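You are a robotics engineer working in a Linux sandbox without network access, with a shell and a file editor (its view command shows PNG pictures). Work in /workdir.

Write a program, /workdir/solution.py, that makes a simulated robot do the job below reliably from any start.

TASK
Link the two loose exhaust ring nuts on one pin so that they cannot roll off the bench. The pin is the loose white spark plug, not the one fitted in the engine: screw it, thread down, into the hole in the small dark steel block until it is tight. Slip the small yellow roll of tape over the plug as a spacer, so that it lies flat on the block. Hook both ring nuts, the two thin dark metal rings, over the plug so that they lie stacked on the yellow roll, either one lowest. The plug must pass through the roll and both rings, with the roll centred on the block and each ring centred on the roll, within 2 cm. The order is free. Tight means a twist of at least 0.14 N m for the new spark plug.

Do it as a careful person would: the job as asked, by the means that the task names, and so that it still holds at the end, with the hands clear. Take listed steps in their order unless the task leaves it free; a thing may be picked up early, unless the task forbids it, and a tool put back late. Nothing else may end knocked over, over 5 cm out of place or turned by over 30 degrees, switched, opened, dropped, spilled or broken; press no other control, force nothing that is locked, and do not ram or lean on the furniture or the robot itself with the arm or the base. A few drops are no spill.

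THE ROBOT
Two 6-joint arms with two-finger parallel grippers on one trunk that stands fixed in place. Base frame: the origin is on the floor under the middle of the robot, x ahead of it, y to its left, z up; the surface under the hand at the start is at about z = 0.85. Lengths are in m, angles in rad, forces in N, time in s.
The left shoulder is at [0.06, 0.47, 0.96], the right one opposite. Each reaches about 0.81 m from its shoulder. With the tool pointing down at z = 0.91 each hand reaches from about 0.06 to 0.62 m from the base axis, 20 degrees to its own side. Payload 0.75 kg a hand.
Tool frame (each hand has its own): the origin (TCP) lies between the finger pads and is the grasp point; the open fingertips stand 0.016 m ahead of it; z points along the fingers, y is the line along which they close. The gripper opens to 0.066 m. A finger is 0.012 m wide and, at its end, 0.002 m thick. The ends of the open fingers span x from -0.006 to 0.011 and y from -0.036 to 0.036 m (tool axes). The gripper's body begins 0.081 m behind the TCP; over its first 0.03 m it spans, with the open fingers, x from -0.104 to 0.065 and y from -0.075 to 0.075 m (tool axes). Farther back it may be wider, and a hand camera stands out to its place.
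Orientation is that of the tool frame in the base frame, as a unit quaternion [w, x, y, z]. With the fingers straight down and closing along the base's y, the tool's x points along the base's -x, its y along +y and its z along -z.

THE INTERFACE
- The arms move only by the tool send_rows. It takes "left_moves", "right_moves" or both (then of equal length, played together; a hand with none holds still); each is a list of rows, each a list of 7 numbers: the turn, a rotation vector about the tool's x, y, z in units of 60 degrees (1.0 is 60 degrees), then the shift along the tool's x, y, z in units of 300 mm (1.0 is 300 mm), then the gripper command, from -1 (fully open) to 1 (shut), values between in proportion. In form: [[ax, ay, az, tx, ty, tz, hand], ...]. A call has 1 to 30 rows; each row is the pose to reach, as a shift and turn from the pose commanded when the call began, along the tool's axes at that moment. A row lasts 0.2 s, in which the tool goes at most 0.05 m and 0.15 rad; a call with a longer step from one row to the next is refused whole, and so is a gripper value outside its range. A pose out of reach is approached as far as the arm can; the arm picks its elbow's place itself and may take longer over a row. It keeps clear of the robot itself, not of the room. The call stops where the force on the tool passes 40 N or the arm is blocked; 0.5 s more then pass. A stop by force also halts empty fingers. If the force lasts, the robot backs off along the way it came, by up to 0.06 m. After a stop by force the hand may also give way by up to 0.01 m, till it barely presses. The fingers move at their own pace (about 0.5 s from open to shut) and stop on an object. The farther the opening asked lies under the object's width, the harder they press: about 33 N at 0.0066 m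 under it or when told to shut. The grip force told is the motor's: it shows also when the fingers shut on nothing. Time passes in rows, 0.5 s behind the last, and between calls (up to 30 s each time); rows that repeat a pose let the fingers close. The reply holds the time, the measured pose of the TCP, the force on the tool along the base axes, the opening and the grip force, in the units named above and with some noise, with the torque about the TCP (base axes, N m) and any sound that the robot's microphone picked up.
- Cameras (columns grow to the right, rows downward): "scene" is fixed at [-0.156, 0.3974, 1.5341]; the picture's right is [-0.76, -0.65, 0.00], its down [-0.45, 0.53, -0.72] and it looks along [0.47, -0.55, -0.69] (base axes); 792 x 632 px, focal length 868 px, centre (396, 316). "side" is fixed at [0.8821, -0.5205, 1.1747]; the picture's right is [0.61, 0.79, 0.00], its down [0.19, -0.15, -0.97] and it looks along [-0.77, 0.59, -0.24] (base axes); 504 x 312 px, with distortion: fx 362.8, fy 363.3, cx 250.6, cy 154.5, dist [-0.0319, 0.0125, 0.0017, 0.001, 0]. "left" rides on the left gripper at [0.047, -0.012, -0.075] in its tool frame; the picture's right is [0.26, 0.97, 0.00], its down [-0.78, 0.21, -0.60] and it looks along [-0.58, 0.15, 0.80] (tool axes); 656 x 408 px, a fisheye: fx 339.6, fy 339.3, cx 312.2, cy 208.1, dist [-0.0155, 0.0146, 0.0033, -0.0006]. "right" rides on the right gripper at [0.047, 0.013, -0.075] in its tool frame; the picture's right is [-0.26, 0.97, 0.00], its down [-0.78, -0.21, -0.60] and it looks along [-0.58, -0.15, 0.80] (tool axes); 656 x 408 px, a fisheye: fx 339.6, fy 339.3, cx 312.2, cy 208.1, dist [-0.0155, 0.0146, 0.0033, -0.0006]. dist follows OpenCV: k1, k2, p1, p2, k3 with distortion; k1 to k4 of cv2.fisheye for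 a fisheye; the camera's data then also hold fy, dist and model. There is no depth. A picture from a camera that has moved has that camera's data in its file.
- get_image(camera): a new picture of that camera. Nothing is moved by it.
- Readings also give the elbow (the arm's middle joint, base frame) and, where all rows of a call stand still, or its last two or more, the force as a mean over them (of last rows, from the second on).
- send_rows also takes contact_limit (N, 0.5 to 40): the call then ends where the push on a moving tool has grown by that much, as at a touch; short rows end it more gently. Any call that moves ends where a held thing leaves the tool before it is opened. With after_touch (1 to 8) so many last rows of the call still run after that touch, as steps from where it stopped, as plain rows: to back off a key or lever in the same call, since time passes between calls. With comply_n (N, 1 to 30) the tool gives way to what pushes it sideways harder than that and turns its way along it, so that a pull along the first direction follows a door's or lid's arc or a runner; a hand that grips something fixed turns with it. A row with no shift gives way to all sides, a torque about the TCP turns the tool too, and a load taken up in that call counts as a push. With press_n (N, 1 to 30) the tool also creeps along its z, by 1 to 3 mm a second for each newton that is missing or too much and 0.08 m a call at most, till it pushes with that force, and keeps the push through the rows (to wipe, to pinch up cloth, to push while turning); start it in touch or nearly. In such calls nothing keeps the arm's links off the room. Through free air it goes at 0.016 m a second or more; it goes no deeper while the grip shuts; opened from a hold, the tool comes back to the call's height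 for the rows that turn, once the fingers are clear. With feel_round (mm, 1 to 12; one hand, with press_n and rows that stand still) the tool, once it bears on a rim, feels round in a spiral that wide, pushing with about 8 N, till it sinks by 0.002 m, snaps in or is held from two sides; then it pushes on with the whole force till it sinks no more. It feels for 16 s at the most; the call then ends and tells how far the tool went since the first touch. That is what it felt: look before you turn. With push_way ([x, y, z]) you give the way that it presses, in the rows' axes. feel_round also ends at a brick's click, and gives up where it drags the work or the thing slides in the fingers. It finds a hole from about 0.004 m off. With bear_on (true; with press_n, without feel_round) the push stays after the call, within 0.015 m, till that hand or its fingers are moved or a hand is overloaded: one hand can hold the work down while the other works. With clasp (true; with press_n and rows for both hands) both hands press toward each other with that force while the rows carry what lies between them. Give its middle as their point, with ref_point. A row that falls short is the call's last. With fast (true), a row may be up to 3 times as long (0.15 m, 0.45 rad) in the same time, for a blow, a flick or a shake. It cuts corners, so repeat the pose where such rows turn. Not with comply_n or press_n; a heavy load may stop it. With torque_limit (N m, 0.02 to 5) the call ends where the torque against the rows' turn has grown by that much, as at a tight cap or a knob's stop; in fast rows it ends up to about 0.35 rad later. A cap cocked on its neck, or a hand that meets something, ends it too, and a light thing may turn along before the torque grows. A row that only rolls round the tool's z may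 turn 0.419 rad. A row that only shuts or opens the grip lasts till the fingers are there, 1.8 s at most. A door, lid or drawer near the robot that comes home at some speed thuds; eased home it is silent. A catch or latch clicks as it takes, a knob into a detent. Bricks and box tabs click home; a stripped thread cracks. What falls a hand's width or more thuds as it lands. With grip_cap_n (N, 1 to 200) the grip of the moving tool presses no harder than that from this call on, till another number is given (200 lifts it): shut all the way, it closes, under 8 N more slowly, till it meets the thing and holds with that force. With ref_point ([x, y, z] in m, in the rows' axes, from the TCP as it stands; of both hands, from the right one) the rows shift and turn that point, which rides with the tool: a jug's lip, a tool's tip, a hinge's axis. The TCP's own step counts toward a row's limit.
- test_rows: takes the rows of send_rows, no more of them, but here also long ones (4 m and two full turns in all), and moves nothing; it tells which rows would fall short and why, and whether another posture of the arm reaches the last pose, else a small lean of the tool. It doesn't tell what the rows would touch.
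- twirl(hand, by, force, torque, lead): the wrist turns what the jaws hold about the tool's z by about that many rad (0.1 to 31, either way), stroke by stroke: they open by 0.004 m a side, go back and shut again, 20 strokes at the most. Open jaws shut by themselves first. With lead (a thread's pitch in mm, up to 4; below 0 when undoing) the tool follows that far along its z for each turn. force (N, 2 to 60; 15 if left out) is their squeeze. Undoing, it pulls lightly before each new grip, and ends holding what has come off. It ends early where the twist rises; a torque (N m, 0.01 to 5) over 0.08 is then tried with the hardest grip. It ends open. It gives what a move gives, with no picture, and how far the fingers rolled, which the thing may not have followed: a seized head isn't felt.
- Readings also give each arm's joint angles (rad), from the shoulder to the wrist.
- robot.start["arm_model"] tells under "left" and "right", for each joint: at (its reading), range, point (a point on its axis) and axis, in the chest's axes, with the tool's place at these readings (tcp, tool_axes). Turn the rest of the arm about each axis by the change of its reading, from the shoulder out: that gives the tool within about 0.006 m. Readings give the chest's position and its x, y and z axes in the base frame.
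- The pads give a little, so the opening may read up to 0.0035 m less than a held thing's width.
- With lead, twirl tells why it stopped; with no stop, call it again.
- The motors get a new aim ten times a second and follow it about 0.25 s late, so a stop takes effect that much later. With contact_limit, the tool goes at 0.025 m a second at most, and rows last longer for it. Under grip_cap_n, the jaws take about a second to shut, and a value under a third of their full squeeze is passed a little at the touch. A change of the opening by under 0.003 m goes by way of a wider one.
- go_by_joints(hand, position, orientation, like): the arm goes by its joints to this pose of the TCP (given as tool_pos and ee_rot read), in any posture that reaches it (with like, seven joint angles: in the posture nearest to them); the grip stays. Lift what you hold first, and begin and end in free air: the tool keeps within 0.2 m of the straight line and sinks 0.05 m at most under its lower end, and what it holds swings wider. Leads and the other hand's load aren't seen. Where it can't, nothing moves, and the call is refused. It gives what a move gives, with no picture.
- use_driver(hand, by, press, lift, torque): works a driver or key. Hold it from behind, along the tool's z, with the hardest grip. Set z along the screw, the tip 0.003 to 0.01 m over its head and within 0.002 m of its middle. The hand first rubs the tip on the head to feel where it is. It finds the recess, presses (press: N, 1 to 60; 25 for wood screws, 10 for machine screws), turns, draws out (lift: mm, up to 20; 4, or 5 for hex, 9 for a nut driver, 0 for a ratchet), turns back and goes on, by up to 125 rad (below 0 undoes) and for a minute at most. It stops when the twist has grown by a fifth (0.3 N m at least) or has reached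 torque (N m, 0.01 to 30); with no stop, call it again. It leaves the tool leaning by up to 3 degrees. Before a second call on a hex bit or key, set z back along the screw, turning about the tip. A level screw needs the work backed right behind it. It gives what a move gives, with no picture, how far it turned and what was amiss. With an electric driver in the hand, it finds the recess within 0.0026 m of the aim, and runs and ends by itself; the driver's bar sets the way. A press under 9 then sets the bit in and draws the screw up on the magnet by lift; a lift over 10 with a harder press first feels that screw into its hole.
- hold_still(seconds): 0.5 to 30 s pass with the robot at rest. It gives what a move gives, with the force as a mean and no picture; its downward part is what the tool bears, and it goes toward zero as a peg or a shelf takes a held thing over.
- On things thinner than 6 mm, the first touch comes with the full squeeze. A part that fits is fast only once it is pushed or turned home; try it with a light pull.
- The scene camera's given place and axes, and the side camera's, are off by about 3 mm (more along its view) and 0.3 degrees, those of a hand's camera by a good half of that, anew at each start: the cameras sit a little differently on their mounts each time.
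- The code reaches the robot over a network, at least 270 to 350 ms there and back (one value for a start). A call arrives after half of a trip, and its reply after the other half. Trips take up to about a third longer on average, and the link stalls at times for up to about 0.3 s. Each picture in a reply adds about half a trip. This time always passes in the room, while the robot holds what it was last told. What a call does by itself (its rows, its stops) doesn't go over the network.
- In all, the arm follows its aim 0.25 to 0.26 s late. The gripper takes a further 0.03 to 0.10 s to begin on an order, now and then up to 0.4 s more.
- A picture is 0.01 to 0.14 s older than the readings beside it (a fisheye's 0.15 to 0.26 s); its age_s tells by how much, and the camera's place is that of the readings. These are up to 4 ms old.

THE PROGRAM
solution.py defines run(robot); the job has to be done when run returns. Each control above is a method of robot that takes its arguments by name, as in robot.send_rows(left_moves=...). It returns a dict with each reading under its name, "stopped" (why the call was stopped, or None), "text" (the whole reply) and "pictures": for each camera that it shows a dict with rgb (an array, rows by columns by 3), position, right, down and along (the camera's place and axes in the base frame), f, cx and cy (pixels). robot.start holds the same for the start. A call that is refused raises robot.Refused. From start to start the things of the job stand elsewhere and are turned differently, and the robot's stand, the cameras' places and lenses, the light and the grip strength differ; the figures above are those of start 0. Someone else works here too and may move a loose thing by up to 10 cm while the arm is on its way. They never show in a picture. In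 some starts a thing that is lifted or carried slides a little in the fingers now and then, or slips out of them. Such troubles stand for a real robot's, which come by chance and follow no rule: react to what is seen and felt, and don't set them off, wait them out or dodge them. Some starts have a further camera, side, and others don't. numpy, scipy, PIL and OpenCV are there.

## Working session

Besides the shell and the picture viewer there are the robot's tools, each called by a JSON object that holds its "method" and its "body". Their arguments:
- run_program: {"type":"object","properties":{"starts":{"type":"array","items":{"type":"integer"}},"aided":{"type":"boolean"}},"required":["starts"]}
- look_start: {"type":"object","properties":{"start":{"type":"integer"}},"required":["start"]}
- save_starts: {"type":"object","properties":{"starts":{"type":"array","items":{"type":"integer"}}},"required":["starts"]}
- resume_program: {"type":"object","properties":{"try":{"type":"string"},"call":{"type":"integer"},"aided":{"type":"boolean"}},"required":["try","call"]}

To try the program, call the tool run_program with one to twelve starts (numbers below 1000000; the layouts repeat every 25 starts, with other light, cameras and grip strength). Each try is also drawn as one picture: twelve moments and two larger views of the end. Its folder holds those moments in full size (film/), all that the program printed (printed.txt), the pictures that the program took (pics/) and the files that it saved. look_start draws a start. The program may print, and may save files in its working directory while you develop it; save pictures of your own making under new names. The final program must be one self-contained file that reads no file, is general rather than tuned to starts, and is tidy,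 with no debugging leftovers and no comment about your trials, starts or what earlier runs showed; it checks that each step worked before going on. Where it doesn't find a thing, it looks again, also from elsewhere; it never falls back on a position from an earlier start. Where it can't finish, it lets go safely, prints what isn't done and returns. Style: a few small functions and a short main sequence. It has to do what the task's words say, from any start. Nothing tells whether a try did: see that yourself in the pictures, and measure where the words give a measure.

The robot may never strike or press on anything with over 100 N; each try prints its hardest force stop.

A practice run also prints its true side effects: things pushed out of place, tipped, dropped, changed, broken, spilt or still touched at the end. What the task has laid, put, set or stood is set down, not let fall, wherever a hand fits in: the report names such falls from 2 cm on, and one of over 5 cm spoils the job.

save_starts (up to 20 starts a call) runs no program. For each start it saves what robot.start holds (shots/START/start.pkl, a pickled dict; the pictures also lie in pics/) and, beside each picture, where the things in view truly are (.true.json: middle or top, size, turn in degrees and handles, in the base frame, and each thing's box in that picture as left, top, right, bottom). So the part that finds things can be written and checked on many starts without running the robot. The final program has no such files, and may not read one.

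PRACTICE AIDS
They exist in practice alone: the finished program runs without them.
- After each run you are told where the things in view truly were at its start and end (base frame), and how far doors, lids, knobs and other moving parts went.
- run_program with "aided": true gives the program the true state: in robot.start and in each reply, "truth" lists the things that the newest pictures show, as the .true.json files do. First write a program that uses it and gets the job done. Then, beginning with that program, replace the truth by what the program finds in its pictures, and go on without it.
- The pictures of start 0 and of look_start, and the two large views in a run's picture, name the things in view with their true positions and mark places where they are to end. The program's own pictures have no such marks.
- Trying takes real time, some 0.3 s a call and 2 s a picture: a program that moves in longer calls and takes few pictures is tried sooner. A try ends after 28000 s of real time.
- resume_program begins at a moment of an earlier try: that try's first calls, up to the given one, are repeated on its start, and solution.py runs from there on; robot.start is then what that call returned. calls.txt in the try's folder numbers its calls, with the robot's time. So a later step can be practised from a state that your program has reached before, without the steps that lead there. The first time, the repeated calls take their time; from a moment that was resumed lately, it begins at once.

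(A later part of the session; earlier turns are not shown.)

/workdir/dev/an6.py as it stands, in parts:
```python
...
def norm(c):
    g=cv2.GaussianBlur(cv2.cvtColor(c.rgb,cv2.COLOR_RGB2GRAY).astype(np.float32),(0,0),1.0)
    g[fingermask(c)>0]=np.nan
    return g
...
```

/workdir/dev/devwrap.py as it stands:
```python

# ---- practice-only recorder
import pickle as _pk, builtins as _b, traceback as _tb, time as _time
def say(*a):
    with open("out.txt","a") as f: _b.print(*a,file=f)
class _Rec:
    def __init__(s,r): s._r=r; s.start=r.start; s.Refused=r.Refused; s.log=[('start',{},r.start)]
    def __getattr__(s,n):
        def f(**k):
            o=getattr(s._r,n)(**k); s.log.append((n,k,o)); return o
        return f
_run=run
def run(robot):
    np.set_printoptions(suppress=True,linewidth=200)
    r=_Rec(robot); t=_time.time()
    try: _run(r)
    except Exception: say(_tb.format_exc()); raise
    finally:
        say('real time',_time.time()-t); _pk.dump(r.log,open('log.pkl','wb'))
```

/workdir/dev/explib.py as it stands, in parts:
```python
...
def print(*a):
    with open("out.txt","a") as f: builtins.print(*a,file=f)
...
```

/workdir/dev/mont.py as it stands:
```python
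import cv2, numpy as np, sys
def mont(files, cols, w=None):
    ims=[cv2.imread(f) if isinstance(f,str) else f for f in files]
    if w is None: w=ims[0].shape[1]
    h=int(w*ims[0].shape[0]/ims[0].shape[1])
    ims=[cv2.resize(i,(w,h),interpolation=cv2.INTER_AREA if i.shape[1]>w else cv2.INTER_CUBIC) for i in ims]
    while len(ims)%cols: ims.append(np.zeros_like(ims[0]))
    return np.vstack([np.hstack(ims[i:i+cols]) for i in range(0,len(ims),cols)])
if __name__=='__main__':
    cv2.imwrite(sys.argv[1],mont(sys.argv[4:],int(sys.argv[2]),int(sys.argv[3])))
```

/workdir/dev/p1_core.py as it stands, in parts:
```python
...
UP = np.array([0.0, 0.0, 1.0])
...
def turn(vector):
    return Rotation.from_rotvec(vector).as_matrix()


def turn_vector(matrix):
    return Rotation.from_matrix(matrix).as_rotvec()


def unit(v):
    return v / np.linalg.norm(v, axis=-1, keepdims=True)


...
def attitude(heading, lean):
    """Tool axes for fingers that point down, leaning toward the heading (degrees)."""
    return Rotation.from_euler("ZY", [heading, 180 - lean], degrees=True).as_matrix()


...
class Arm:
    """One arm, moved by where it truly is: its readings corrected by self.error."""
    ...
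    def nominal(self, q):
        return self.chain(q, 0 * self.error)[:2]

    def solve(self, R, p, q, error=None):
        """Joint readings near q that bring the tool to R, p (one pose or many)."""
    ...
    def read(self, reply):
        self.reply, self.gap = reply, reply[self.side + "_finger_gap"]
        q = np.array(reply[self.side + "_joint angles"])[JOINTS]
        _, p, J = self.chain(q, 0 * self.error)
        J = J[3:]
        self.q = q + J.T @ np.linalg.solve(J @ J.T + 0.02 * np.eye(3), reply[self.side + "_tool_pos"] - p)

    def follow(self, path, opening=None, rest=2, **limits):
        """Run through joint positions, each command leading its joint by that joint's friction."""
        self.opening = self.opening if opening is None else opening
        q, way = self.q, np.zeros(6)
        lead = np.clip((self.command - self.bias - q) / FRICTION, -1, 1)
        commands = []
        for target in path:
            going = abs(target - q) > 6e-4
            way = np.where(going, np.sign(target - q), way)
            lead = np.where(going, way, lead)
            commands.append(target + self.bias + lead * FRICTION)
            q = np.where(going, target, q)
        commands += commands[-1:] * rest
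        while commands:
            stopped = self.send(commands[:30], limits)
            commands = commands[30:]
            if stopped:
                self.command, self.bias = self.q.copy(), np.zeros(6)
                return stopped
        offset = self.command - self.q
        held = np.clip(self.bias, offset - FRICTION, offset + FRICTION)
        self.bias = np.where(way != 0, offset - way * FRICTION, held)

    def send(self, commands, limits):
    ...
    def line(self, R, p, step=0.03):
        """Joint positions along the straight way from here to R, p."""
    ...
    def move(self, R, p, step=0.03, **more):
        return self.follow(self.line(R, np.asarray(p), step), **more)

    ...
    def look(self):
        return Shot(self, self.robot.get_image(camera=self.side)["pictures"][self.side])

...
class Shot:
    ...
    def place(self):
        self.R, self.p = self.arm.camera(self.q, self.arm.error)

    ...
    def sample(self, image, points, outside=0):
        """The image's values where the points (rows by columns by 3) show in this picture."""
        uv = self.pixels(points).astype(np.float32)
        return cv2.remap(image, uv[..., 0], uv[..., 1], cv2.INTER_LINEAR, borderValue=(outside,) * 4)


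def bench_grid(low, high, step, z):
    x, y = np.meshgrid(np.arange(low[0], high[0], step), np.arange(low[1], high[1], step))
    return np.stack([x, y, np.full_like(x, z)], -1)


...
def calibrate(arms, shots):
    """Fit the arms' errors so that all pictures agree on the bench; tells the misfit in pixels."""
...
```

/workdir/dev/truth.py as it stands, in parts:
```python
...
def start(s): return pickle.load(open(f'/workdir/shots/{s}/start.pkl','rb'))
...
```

View /workdir/dev/m1.png

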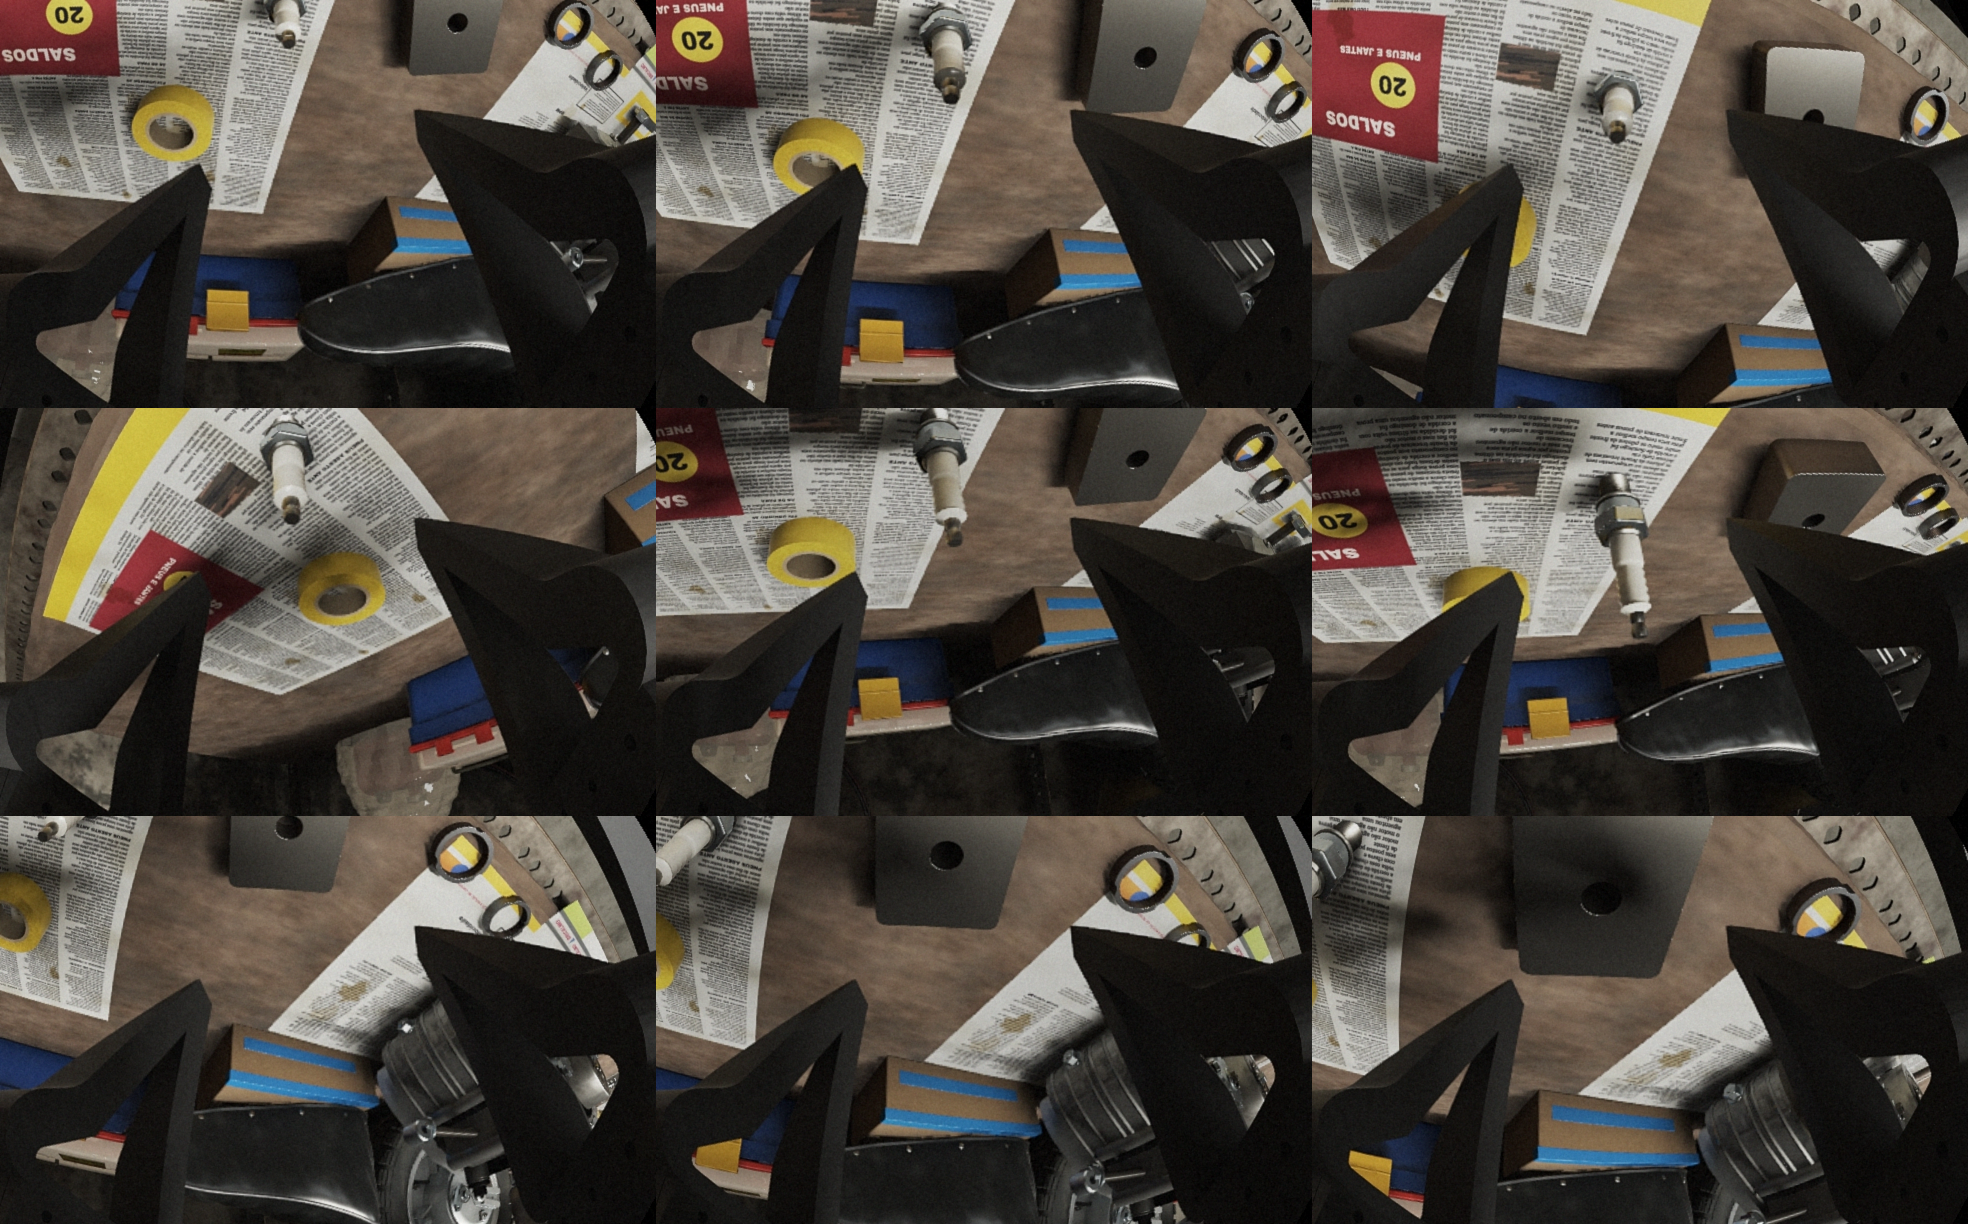

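View /workdir/dev/m2.png

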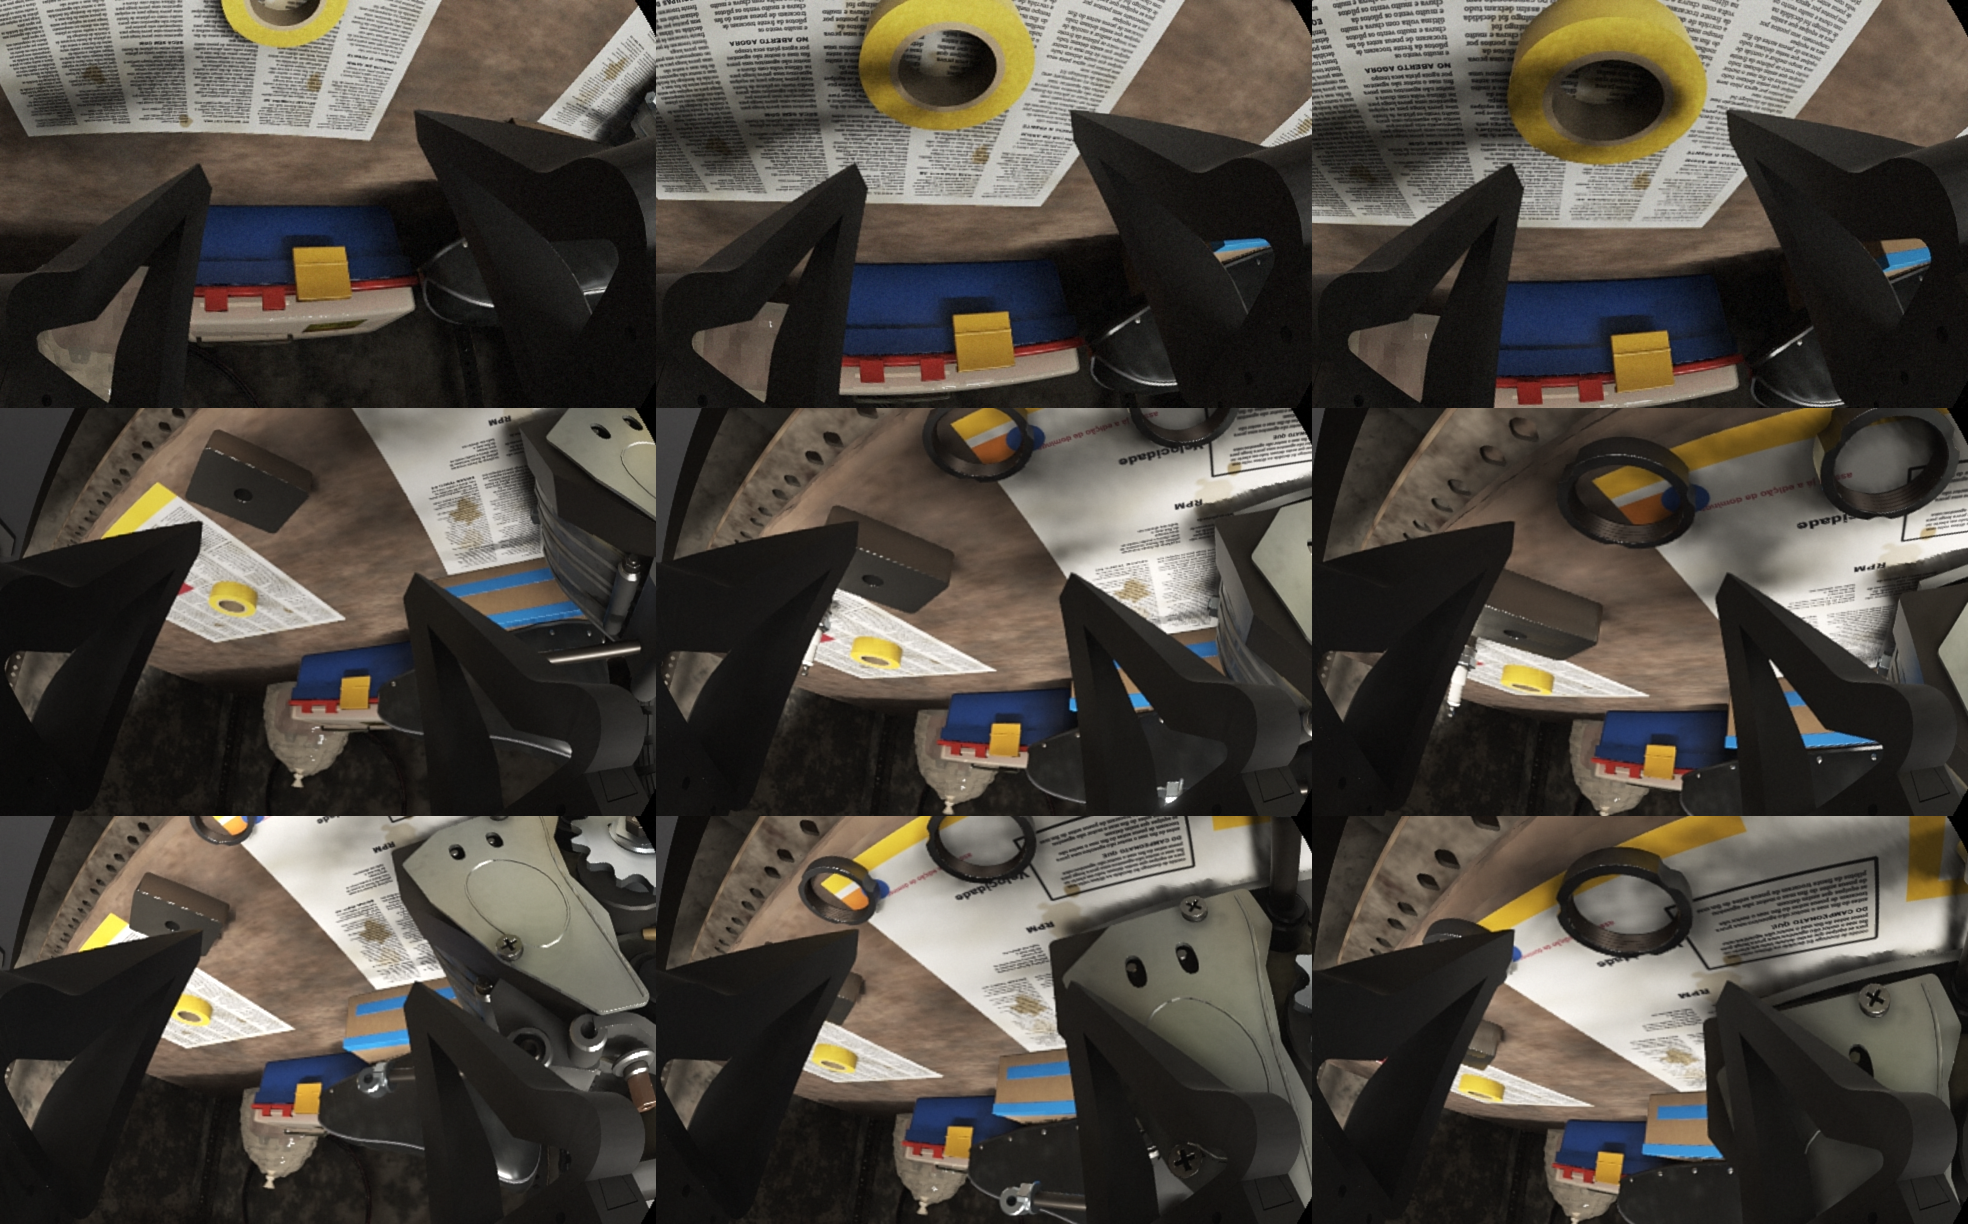

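```bash
cd /workdir/dev; cat > replay.py <<'E'
import pickle, numpy as np, sys, os
np.set_printoptions(suppress=True,linewidth=200,precision=4)
def load(run, G, ncal=21):
    """G: namespace with Arm, Shot, calibrate"""
    log=pickle.load(open(f'/workdir/runs/{run}/log.pkl','rb'))
    class R: start=log[0][2]
    arms={s:G['Arm'](R,s) for s in('left','right')}
    shots=[]
    for n,k,o in log[1:]:
        if n=='get_image':
            if k['camera'] in arms:
                s=G['Shot'](arms[k['camera']],o['pictures'][k['camera']]); s.truth=o.get('truth'); shots.append(s)
        elif 'left_tool_pos' in o:
            for a in arms.values(): a.read(o)
    f=f'/workdir/runs/{run}/cal.pkl'
    if os.path.exists(f):
        for s,e in pickle.load(open(f,'rb')).items(): arms[s].error=e
    else:
        print(G['calibrate'](list(arms.values()),shots[:ncal]))
        pickle.dump({s:a.error for s,a in arms.items()},open(f,'wb'))
    for s in shots: s.place()
    return log,arms,shots
def tr(log,name): return [np.array(t['centre']) for t in log[0][2]['truth'] if t['name']==name]
E
cat > an7.py <<'E'
exec(open('p1_core.py').read())
from replay import *
from mont import mont
log,arms,shots=load('006_start17',globals())
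plug,block,tape=(tr(log,n)[0] for n in('new spark plug','spark plug stand','insulating tape')); rings=tr(log,'exhaust ring nut')
print(plug,block,tape,rings)
def side(s,c,w=0.02,z0=0.845,z1=0.93,step=0.000125):
    d=unit((c-s.p)*[1,1,0]); r=np.array([d[1],-d[0],0])
    u,z=np.meshgrid(np.arange(-w,w,step),np.arange(z1,z0,-step))
    P=c*[1,1,0]+u[...,None]*r+z[...,None]*UP
    im=s.sample(s.rgb,P)[...,::-1].copy()
    for zz in np.arange(0.85,z1,0.01): cv2.line(im,(0,int((z1-zz)/step)),(20,int((z1-zz)/step)),(0,0,255),1)
    for uu in (-.01,-.005,0,.005,.01): cv2.line(im,(int((uu+w)/step),0),(int((uu+w)/step),im.shape[0]),(0,255,0),1) if uu==0 else cv2.line(im,(int((uu+w)/step),0),(int((uu+w)/step),20),(0,255,0),1)
    print(np.round(s.p,3),'elev',np.degrees(np.arctan2(s.p[2]-0.88,np.linalg.norm((s.p-c)[:2]))))
    return im
ims=[side(shots[i],plug) for i in (22,23,24,25,26)]
cv2.imwrite('m1.png',np.hstack(ims))
def top(s,c,z,w,step):
    im=s.sample(s.rgb,bench_grid(c[:2]-w,c[:2]+w-step/2,step,z))[...,::-1].copy()
    n=im.shape[0]//2
    return im,n
out=[]
for i in (28,29,30):
    im,n=top(shots[i],block,0.872,0.01,0.00005); im=cv2.convertScaleAbs(im,alpha=2.5); cv2.circle(im,(n,n),120,(0,255,0)); out.append(im)
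for i in (33,34):
    im,n=top(shots[i],tape,0.8695,0.04,0.0002); cv2.circle(im,(n,n),155,(0,0,255));cv2.circle(im,(n,n),80,(0,0,255)); out.append(im)
for i,r in ((37,0),(38,0),(39,0),(41,1),(42,1)):
    im,n=top(shots[i],rings[r],0.8585,0.03,0.00015); im=cv2.convertScaleAbs(im,alpha=1.8); cv2.circle(im,(n,n),143,(0,0,255));cv2.circle(im,(n,n),117,(0,0,255)); out.append(im)
cv2.imwrite('m2.png',mont(out,5,400))
E
python an7.py
```

```text
(np.float64(0.42997828132248384), 4320)
[ 0.34  -0.15   0.887] [ 0.322 -0.047  0.861] [ 0.452 -0.212  0.86 ] [array([0.283, 0.059, 0.854]), array([0.298, 0.137, 0.855])]
[ 0.273 -0.172  1.014] elev 62.17695192076268
[ 0.293 -0.161  1.029] elev 71.92199328227865
[ 0.288 -0.103  1.009] elev 61.50829274026482
[ 0.246 -0.188  0.986] elev 46.23142658170025
[ 0.23  -0.197  0.955] elev 32.11936159630701
```

View /workdir/dev/m1.png

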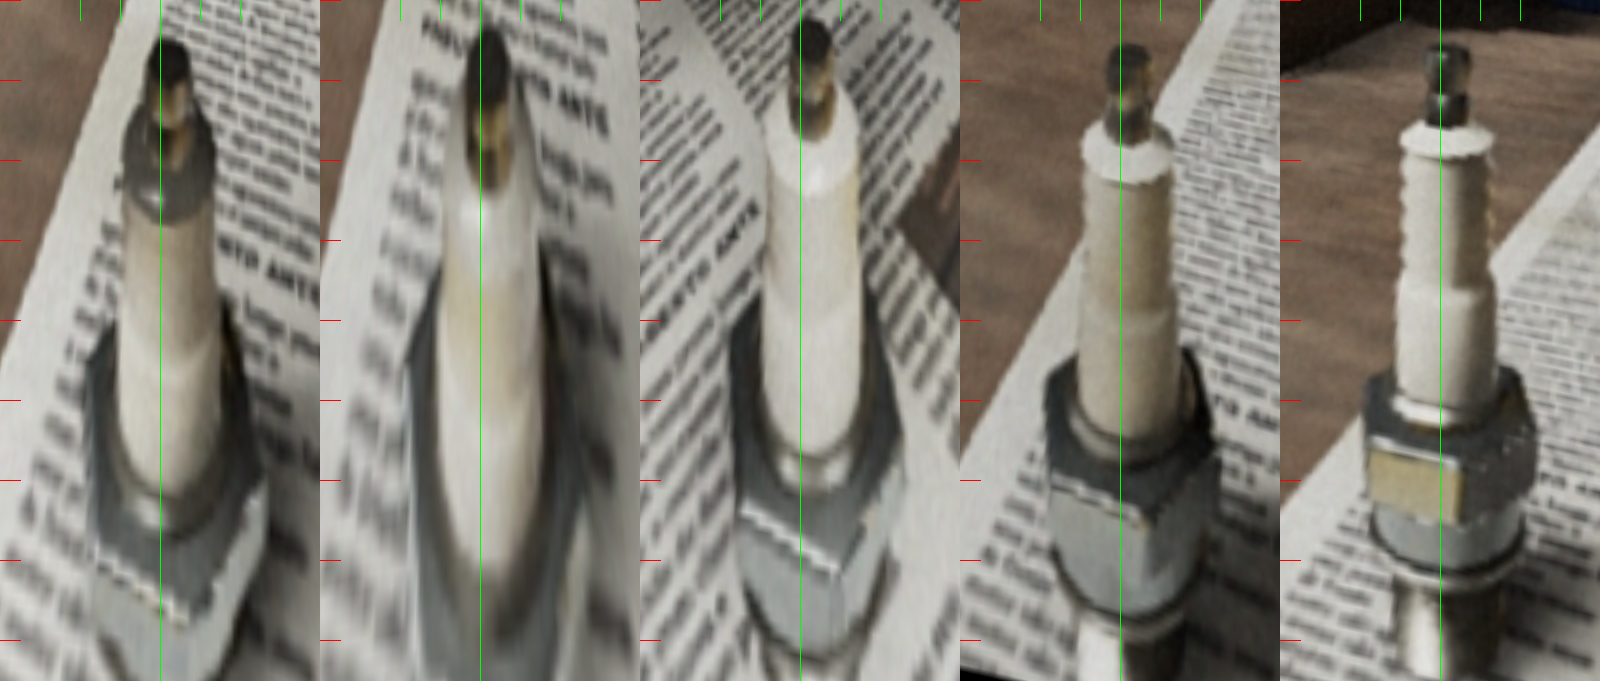

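View /workdir/dev/m2.png

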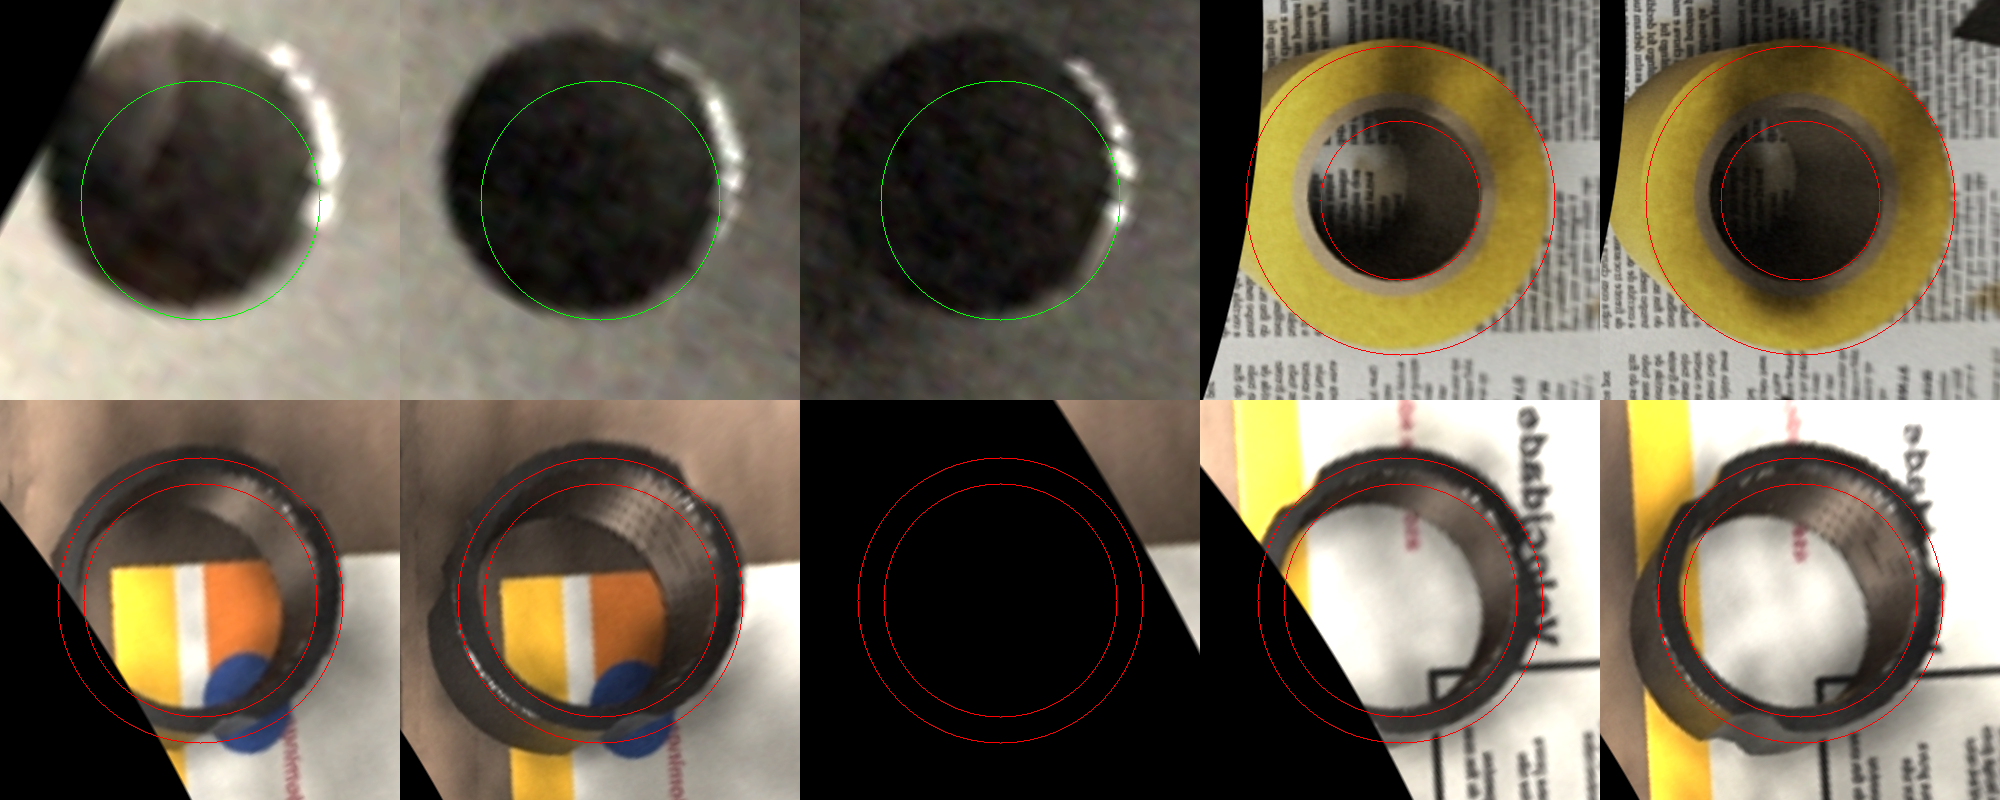

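```bash
cd /workdir/dev; cat > e2.py <<'E'
def run(robot):
    A=Arm(robot,'right'); L=Arm(robot,'left'); L.move(attitude(0,0),(0.16,0.36,1.16))
    data=[]
    amp=np.array([8,36,20,10,14,12])*1e-3
    for pose in ((30,0,(0.30,-0.22,0.96)),(45,0,(0.40,-0.05,0.96))):
        A.move(attitude(*pose[:2]),pose[2]); c0=A.command.copy()
        def go(c,rest=2):
            A.send([c]*(1+rest),{}); data.append((A.reply['t'],c.copy(),A.q.copy(),np.array(A.reply['right_wrist_force'])))
        def hold(s):
            A.read(robot.hold_still(seconds=s)); data.append((A.reply['t'],A.command.copy(),A.q.copy(),np.array(A.reply['right_wrist_force'])))
        for s in np.r_[np.arange(0,1.01,0.125)]: go(c0+s*amp)
        for s in (0.5,1,3): hold(s)
        for s in np.r_[np.arange(1,-1.01,-0.125)]: go(c0+s*amp)
        for s in (0.5,1,3): hold(s)
        for s in (1,1,1,-1,-1,-1,3,3,3,-3,-3,-3): go(c0+s*amp)
    _pk.dump(data,open('data.pkl','wb'))
E
cat p1_core.py e2.py devwrap.py > ../solution.py
```

```text
(no output)
```

{"method": "run_program", "body": {"starts": [3], "aided": true}}

```text
start 3: the program crashed; ended at 67 s after 41 calls; force stops 0; side effects: none; picture: runs/007_start3/film.png
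truly, at the start (base frame, m): spark plug stand middle [0.335, -0.14, 0.861], turned 48.0 degrees; insulating tape middle [0.527, -0.27, 0.86], turned 101.0 degrees; exhaust ring nut middle [0.279, -0.037, 0.854], turned -70.0 degrees; exhaust ring nut middle [0.316, 0.04, 0.855], turned 142.0 degrees; old spark plug middle [0.423, 0.436, 0.969], turned -84.0 degrees; new spark plug middle [0.34, -0.25, 0.887], turned -90.0 degrees; air box cover middle [0.397, 0.188, 1.079], turned -91.0 degrees; rusty footrest bar middle [0.382, 0.427, 0.859], turned -90.0 degrees; flywheel middle [0.341, 0.269, 0.924], turned to 0.4 degrees (shut 0.0, open 360.0); black air filter middle [0.396, 0.187, 1.068], turned -91.0 degrees; sale page middle [0.424, -0.365, 0.85], its own corners [[0.276, -0.218, 0.85], [0.272, -0.507, 0.854], [0.571, -0.513, 0.85], [0.576, -0.223, 0.85]], 100% lying open; headline page middle [0.463, 0.396, 0.85], its own corners [[0.303, 0.568, 0.852], [0.258, 0.282, 0.85], [0.623, 0.224, 0.85], [0.668, 0.51, 0.854]], 100% lying open; moped engine middle [0.425, 0.22, 0.953], turned -90.0 degrees; brake arm middle [0.562, 0.244, 1.033], turned to -0.0 degrees (shut 0.0, open 25.0); drive sprocket middle [0.339, 0.157, 0.929], turned to 0.0 degrees (shut 0.0, open 360.0); front wheel middle [0.622, 0.294, 1.029], turned -90.0 degrees
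truly, at the end (base frame, m): spark plug stand middle [0.335, -0.14, 0.861], turned 48.0 degrees; insulating tape middle [0.527, -0.27, 0.86], turned 101.0 degrees; exhaust ring nut middle [0.279, -0.037, 0.854], turned -70.0 degrees; exhaust ring nut middle [0.316, 0.04, 0.855], turned 142.0 degrees; new spark plug middle [0.34, -0.25, 0.887], turned -90.0 degrees; sale page middle [0.424, -0.365, 0.85], its own corners [[0.276, -0.218, 0.85], [0.272, -0.507, 0.854], [0.571, -0.513, 0.85], [0.576, -0.223, 0.85]], 100% lying open; air box cover middle [0.397, 0.188, 1.079], turned -91.0 degrees; black air filter middle [0.396, 0.187, 1.068], turned -91.0 degrees; flywheel middle [0.341, 0.269, 0.924], turned to 0.4 degrees (shut 0.0, open 360.0); old spark plug middle [0.423, 0.436, 0.969], turned -84.0 degrees; yellow-edged page middle [0.407, 0.089, 0.85], its own corners [[0.29, 0.241, 0.85], [0.274, -0.048, 0.85], [0.523, -0.063, 0.85], [0.54, 0.227, 0.85]], 100% lying open; drive sprocket middle [0.339, 0.157, 0.929], turned to 0.0 degrees (shut 0.0, open 360.0); taped carton middle [0.588, -0.014, 0.881], turned -91.0 degrees; yellow latch middle [0.665, -0.254, 0.93], turned to -0.0 degrees (shut 0.0, open 80.0); left red clip middle [0.671, -0.299, 0.954], turned to -0.0 degrees (shut 0.0, open 80.0); black saddle middle [0.611, -0.045, 0.986], turned -91.0 degrees
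truly, parts that move: flywheel turns from 0 (shut) to 360 (open) degrees: 0.4 at the start, 0.4 to 0.4 on the way, 0.4 at the end; brake arm turns from 0 (shut) to 25 (open) degrees: -0 at the start, -0 to -0 on the way, -0 at the end; drive sprocket turns from 0 (shut) to 360 (open) degrees: 0 at the start, 0 to 0 on the way, 0 at the end; gear lever turns from 0 (shut) to 24 (open) degrees: -0 at the start, -0 to -0 on the way, -0 at the end; yellow latch turns from 0 (shut) to 80 (open) degrees: -0 at the start, -0 to -0 on the way, -0 at the end; left red clip turns from 0 (shut) to 80 (open) degrees: -0 at the start, -0 to -0 on the way, -0 at the end
Traceback (most recent call last):
  File "solution.py", line 279, in run
    try: _run(r)
         ~~~~^^^
  File "solution.py", line 262, in run
    for s in (1,1,1,-1,-1,-1,3,3,3,-3,-3,-3): go(c0+s*amp)
                                              ~~^^^^^^^^^^
  File "solution.py", line 255, in go
    A.send([c]*(1+rest),{}); data.append((A.reply['t'],c.copy(),A.q.copy(),np.array(A.reply['right_wrist_force'])))
    ~~~~~~^^^^^^^^^^^^^^^^^
  File "solution.py", line 125, in send
    self.read(self.robot.send_rows(**{self.side + "_moves": rows.tolist()}, **limits))
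              ~~~~~~~~~~~~~~~~~~~~^^^^^^^^^^^^^^^^^^^^^^^^^^^^^^^^^^^^^^^^^^^^^^^^^^^
  File "solution.py", line 273, in f
    o=getattr(s._r,n)(**k); s.log.append((n,k,o)); return o
Refused: row 1 steps farther than a row can; nothing moved
```

```bash
cd /workdir/dev; cat > an8.py <<'E'
exec(open('p1_core.py').read())
from replay import *
log=pickle.load(open('/workdir/runs/007_start3/log.pkl','rb'))
class R: start=log[0][2]
A=Arm(R,'right'); Rc,pc=A.nominal(A.q); c=A.q.copy(); c0=None
for n,k,o in log[1:]:
    if 'right_moves' in k:
        r=np.array(k['right_moves'][-1]); pc=pc+Rc@r[3:6]*0.3; Rc=Rc@turn(r[:3]*np.radians(60)); c=A.solve(Rc,pc,c)
        A.read(o)
        if c0 is None: c0=c.copy(); print(c0)
    elif n=='hold_still': A.read(o)
    else: continue
    print(n[:4],'%.1f'%o['t'],np.round((c-c0)*1e3).astype(int),np.round((A.q-c0)*1e3,1),np.round((np.array(o['right_tool_pos'])-A.nominal(c0)[1])*1e3,1),o['right_wrist_force'])
E
python an8.py
```

```text
[0.8083 0.0286 1.9024 0.0002 1.2284 0.2773]
send 5.2 [0 0 0 0 0 0] [-3.3 -5.5 -4.9 -2.2  0.9  1.7] [ 2.  -0.1  3.3] [2.9, 1.4, 7.5]
send 6.7 [0 0 0 0 0 0] [-3.  -5.3 -3.4 -2.1  0.4  1.7] [ 1.7 -0.2  2.8] [1.1, 0.3, 6.0]
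send 8.2 [1 4 3 1 2 2] [-0.2 -3.6  3.6 -2.2 -7.   1.7] [ 0.6 -0.   0.2] [0.0, -1.8, 3.7]
send 9.7 [2 9 5 2 4 3] [ 0.   3.   4.1 -0.  -5.4  1.7] [-0.2 -0.1 -2.2] [-1.6, -2.3, 2.4]
send 11.2 [ 3 13  8  4  5  5] [-0.3  8.5  4.1 -0.2  1.8  1.7] [-1.1 -1.3 -4. ] [-2.3, -3.8, 1.1]
send 12.6 [ 4 18 10  5  7  6] [ 1.4  9.4  8.8 -0.4  1.7  3.7] [-2.5 -2.  -5.6] [-2.1, -2.9, 1.8]
send 14.1 [ 5 22 13  6  9  8] [ 3.2 15.4  8.5 -0.5  7.5  3.7] [-3.7 -2.4 -7.5] [-3.1, -4.6, 0.1]
send 15.6 [ 6 27 15  7 11  9] [ 5.1 24.1  8.6  0.  12.1  5.7] [ -5.   -2.6 -10.5] [-4.1, -6.0, 0.4]
send 17.1 [ 7 31 18  9 12 11] [ 6.4 23.1 11.9  1.6 10.3 13.7] [ -6.   -2.6 -11. ] [1.6, 0.1, 3.0]
send 18.5 [ 8 36 20 10 14 12] [ 7.  27.7 12.5  8.9 12.3 12.7] [ -7.6  -2.  -12.7] [1.0, 1.1, 5.2]
hold 19.9 [ 8 36 20 10 14 12] [ 6.7 27.7 13.6  9.8 12.3 12.7] [ -7.9  -2.2 -13. ] [-0.2, 0.5, 4.2]
hold 21.8 [ 8 36 20 10 14 12] [ 6.8 28.1 14.5  9.8 12.7 12.7] [ -8.2  -2.5 -13.4] [0.0, -0.5, 3.7]
hold 25.7 [ 8 36 20 10 14 12] [ 6.8 29.3 15.5  9.8 12.6 12.7] [ -8.4  -2.7 -14. ] [-1.1, -0.3, 2.3]
send 27.1 [ 8 36 20 10 14 12] [ 6.7 29.5 16.   9.8 12.8 12.7] [ -8.5  -2.9 -14.2] [-0.8, -2.0, 2.3]
send 28.6 [ 7 31 18  9 12 11] [ 6.8 29.8 15.6  8.8 14.3 12.7] [ -8.5  -3.1 -14.2] [-5.2, -6.3, -2.0]
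send 30.1 [ 6 27 15  7 11  9] [ 7.1 29.5 15.2  5.  14.3 13.7] [ -8.   -3.4 -14. ] [-6.9, -7.3, -3.5]
send 31.7 [ 5 22 13  6  9  8] [ 7.1 29.8 13.7  5.  14.4  5.7] [ -7.7  -3.1 -13.7] [-6.2, -5.5, -3.4]
send 33.1 [ 4 18 10  5  7  6] [ 6.1 29.2 12.3  5.6 14.5  3.7] [ -7.3  -2.9 -13.1] [-4.6, -3.5, -4.4]
send 34.6 [ 3 13  8  4  5  5] [ 3.3 29.7 11.3  2.5 10.9  1.7] [ -5.4  -3.3 -13.1] [-2.8, -0.2, -5.3]
send 36.1 [2 9 5 2 4 3] [ 2.3 29.1  5.4  2.1 10.6  1.7] [ -3.8  -2.1 -11.3] [-2.8, -2.7, -6.4]
send 37.5 [1 4 3 1 2 2] [ 2.5 25.7  3.9 -1.8  8.6  1.7] [-2.7 -1.9 -9.8] [2.5, 3.8, -5.0]
send 39.0 [0 0 0 0 0 0] [ 1.9 22.6  2.3 -3.1  8.9  1.7] [-2.  -1.9 -8.3] [-0.1, -0.9, -8.9]
send 40.5 [-1 -5 -2 -1 -2 -1] [ 0.1 19.1 -1.3 -2.   8.3 -1.3] [-0.8 -1.2 -6.2] [-0.6, 0.3, -7.2]
send 42.0 [-2 -9 -5 -3 -3 -3] [ 0.8 13.9 -7.9 -6.6  7.  -1.3] [ 1.3  0.1 -2.6] [3.6, 3.6, -3.8]
send 43.4 [ -3 -14  -7  -4  -5  -4] [-3.1  6.7 -8.  -3.7 -1.3 -5.3] [ 3.1  0.7 -0.1] [6.1, 9.1, -1.0]
send 44.9 [ -4 -18 -10  -5  -7  -6] [-2.2  4.  -8.3 -5.2 -1.1 -5.3] [3.1 0.8 1. ] [3.5, 3.7, -4.4]
send 46.4 [ -5 -23 -12  -6  -9  -7] [-3.2 -1.9 -9.1 -7.2 -4.2 -5.3] [4.3 1.  3.2] [2.6, 3.6, -4.7]
send 47.9 [ -6 -27 -15  -8 -10  -9] [-5.1 -7.8 -9.8 -9.1 -5.  -6.3] [5.2 0.5 5.5] [3.4, 3.7, -4.1]
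send 49.3 [ -7 -32 -17  -9 -12 -10] [ -5.8 -12.3 -10.9 -10.5 -10.9  -6.3] [6.7 1.3 7.4] [2.0, 3.0, -7.0]
send 50.8 [ -8 -36 -20 -10 -14 -12] [ -5.6 -16.5 -11.7 -14.3 -12.   -6.3] [7.4 1.1 9.1] [2.7, 2.8, -5.0]
hold 52.1 [ -8 -36 -20 -10 -14 -12] [ -5.7 -17.7 -12.1 -14.4 -12.7  -6.3] [7.7 1.3 9.6] [3.3, 3.5, -4.4]
hold 54.0 [ -8 -36 -20 -10 -14 -12] [ -5.9 -18.2 -13.5 -14.5 -12.1  -6.3] [ 7.9  1.4 10.2] [3.4, 3.8, -4.2]
hold 57.9 [ -8 -36 -20 -10 -14 -12] [ -5.7 -19.7 -14.3 -14.4 -13.3  -6.3] [ 8.2  1.8 11. ] [4.3, 4.7, -3.5]
send 59.3 [ 8 36 20 10 14 12] [-1.8 26.9 11.9  5.   7.4  1.7] [ -4.1  -3.7 -12.3] [2.7, 1.2, 4.9]
send 60.8 [ 8 36 20 10 14 12] [-1.7 27.4 12.6  5.1  8.6  1.7] [ -4.5  -4.  -12.7] [1.0, 0.4, 4.5]
send 62.3 [ 8 36 20 10 14 12] [-0.6 27.8 14.1  4.6  8.7  1.7] [ -5.   -4.2 -13.2] [1.1, 0.2, 3.4]
send 63.8 [ -8 -36 -20 -10 -14 -12] [ -7.4 -12.5  -6.8 -12.3 -12.1  -8.3] [ 6.6 -0.1  6.3] [-1.5, -0.2, -7.9]
send 65.2 [ -8 -36 -20 -10 -14 -12] [ -8.  -13.2  -8.3 -12.6 -12.   -8.3] [ 7.1 -0.   7. ] [-0.4, 0.9, -7.3]
send 66.7 [ -8 -36 -20 -10 -14 -12] [ -8.6 -13.3 -10.5 -11.9 -12.1  -8.3] [7.6 0.5 7.7] [1.7, 2.4, -5.9]
```

```bash
cd /workdir/dev; sed -i 's/^FRICTION = .*/FRICTION = np.array([2.0, 13.0, 6.0, 2.0, 3.0, 3.0]) * 1e-3/; s/going = abs(target - q) > 6e-4/going = abs(target - q) > 1e-3/' p1_core.py
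cat > ecommon.py <<'E'
import os, pickle
def find(o,name): return [np.array(t['centre']) for t in o['truth'] if t['name']==name]
SURVEY={'right':[(0.24,-0.34,1.10,0,0),(0.29,-0.29,1.10,0,0),(0.24,-0.23,1.10,0,0),(0.29,-0.17,1.09,0,0),(0.24,-0.11,1.09,0,0),(0.27,-0.05,1.07,0,0),
                 (0.31,-0.12,1.03,45,25),(0.31,-0.22,1.03,100,0),(0.31,-0.22,1.03,40,-15),(0.31,-0.22,1.03,-55,0),(0.28,-0.24,1.02,0,30)],
        'left':[(0.24,0.27,1.12,0,0),(0.28,0.21,1.11,0,0),(0.24,0.15,1.10,0,0),(0.28,0.09,1.08,0,0),(0.24,0.03,1.07,0,0),
                 (0.30,0.04,1.03,-45,25),(0.29,0.10,1.05,-100,0),(0.29,0.10,1.06,-40,-10),(0.26,0.10,1.07,45,0),(0.26,0.12,1.03,0,30)]}
PARK={'right':(0.2,-0.4,1.12),'left':(0.16,0.36,1.16)}
def rep(a,R,p,tag=''):
    R1,p1=a.pose(); say(tag,'t',a.reply['t'],'miss',np.round((p1-p)*1e3,1),np.round(np.degrees(turn_vector(R1@R.T)),1),'gap',a.gap,'F',a.reply[a.side+'_wrist_force'],a.reply['stopped'])
def survey(robot):
    L,A=Arm(robot,'left'),Arm(robot,'right'); shots=[]
    f='/workdir/dev/cal_%.5f_%.1f.pkl'%(robot.start['pictures']['right']['position'][0],robot.start['pictures']['right']['f'])
    if os.path.exists(f):
        L.error,A.error=pickle.load(open(f,'rb')); L.move(attitude(0,0),PARK['left'],0.045); return L,A,shots
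    A.move(attitude(0,0),PARK['right'])
    for a in (L,A):
        for x,y,z,h,l in SURVEY[a.side]:
            a.move(attitude(h,l),(x,y,z)); shots.append(a.look())
        if a is L: a.move(attitude(0,0),PARK[a.side])
    t=_time.time(); say(calibrate([L,A],shots),_time.time()-t)
    try: pickle.dump((L.error,A.error),open(f,'wb'))
    except Exception as e: say(e); pickle.dump((L.error,A.error),open(os.path.basename(f),'wb'))
    return L,A,shots
def tell(a,o):
    a.read(o); t=o['text']; say('TEXT:',' | '.join(l for l in t.split('\n') if not l.startswith(('left_','right_j','right_el','chest','right_ee','right_tool'))))
    R,p=a.pose(); say('   pose',np.round(p,4),np.round(R[:,2],3),'q6',a.q[5])
def things(robot,cam='side'):
    o=robot.get_image(camera=cam if cam in robot.start['pictures'] else 'scene')
    say('   truth',[(t['name'],t['centre'],t.get('yaw'),t.get('size')) for t in o['truth'] if t['name'] in('new spark plug','spark plug stand')])
E
cat > e3.py <<'E'
def run(robot):
    L,A,shots=survey(robot)
    plug,block,tape=(find(robot.start,n)[0] for n in('new spark plug','spark plug stand','insulating tape'))
    R=attitude(30,0); at=lambda c,z: np.array([c[0],c[1],z])
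    def go(p,n=3,**k):
        for i in range(n): A.move(R,p,**k); rep(A,R,p,' '*i)
    go(at(plug,0.96),2,opening=0.045); A.look()
    go(at(plug,0.889),4,step=0.015); A.look()
    go(at(plug,0.889),1,opening=0,rest=6); A.look()
    held=A.pose()[1][2]-0.8505
    go(at(plug,0.94),1); A.look()
    go(at(block,0.94),1); 
    go(at(block,0.872+held+0.004),4); A.look(); things(robot)
    tell(A,robot.send_rows(right_moves=[[0,0,0,0,0,0,1]]*10,press_n=8,feel_round=5)); A.look(); things(robot)
    for k in range(4):
        tell(A,robot.twirl(hand='right',by=31,lead=1.25,torque=0.2)); things(robot)
        A.look()
        if A.reply['stopped']: break
E
cat p1_core.py ecommon.py e3.py devwrap.py > ../solution.py
```

```text
(no output)
```

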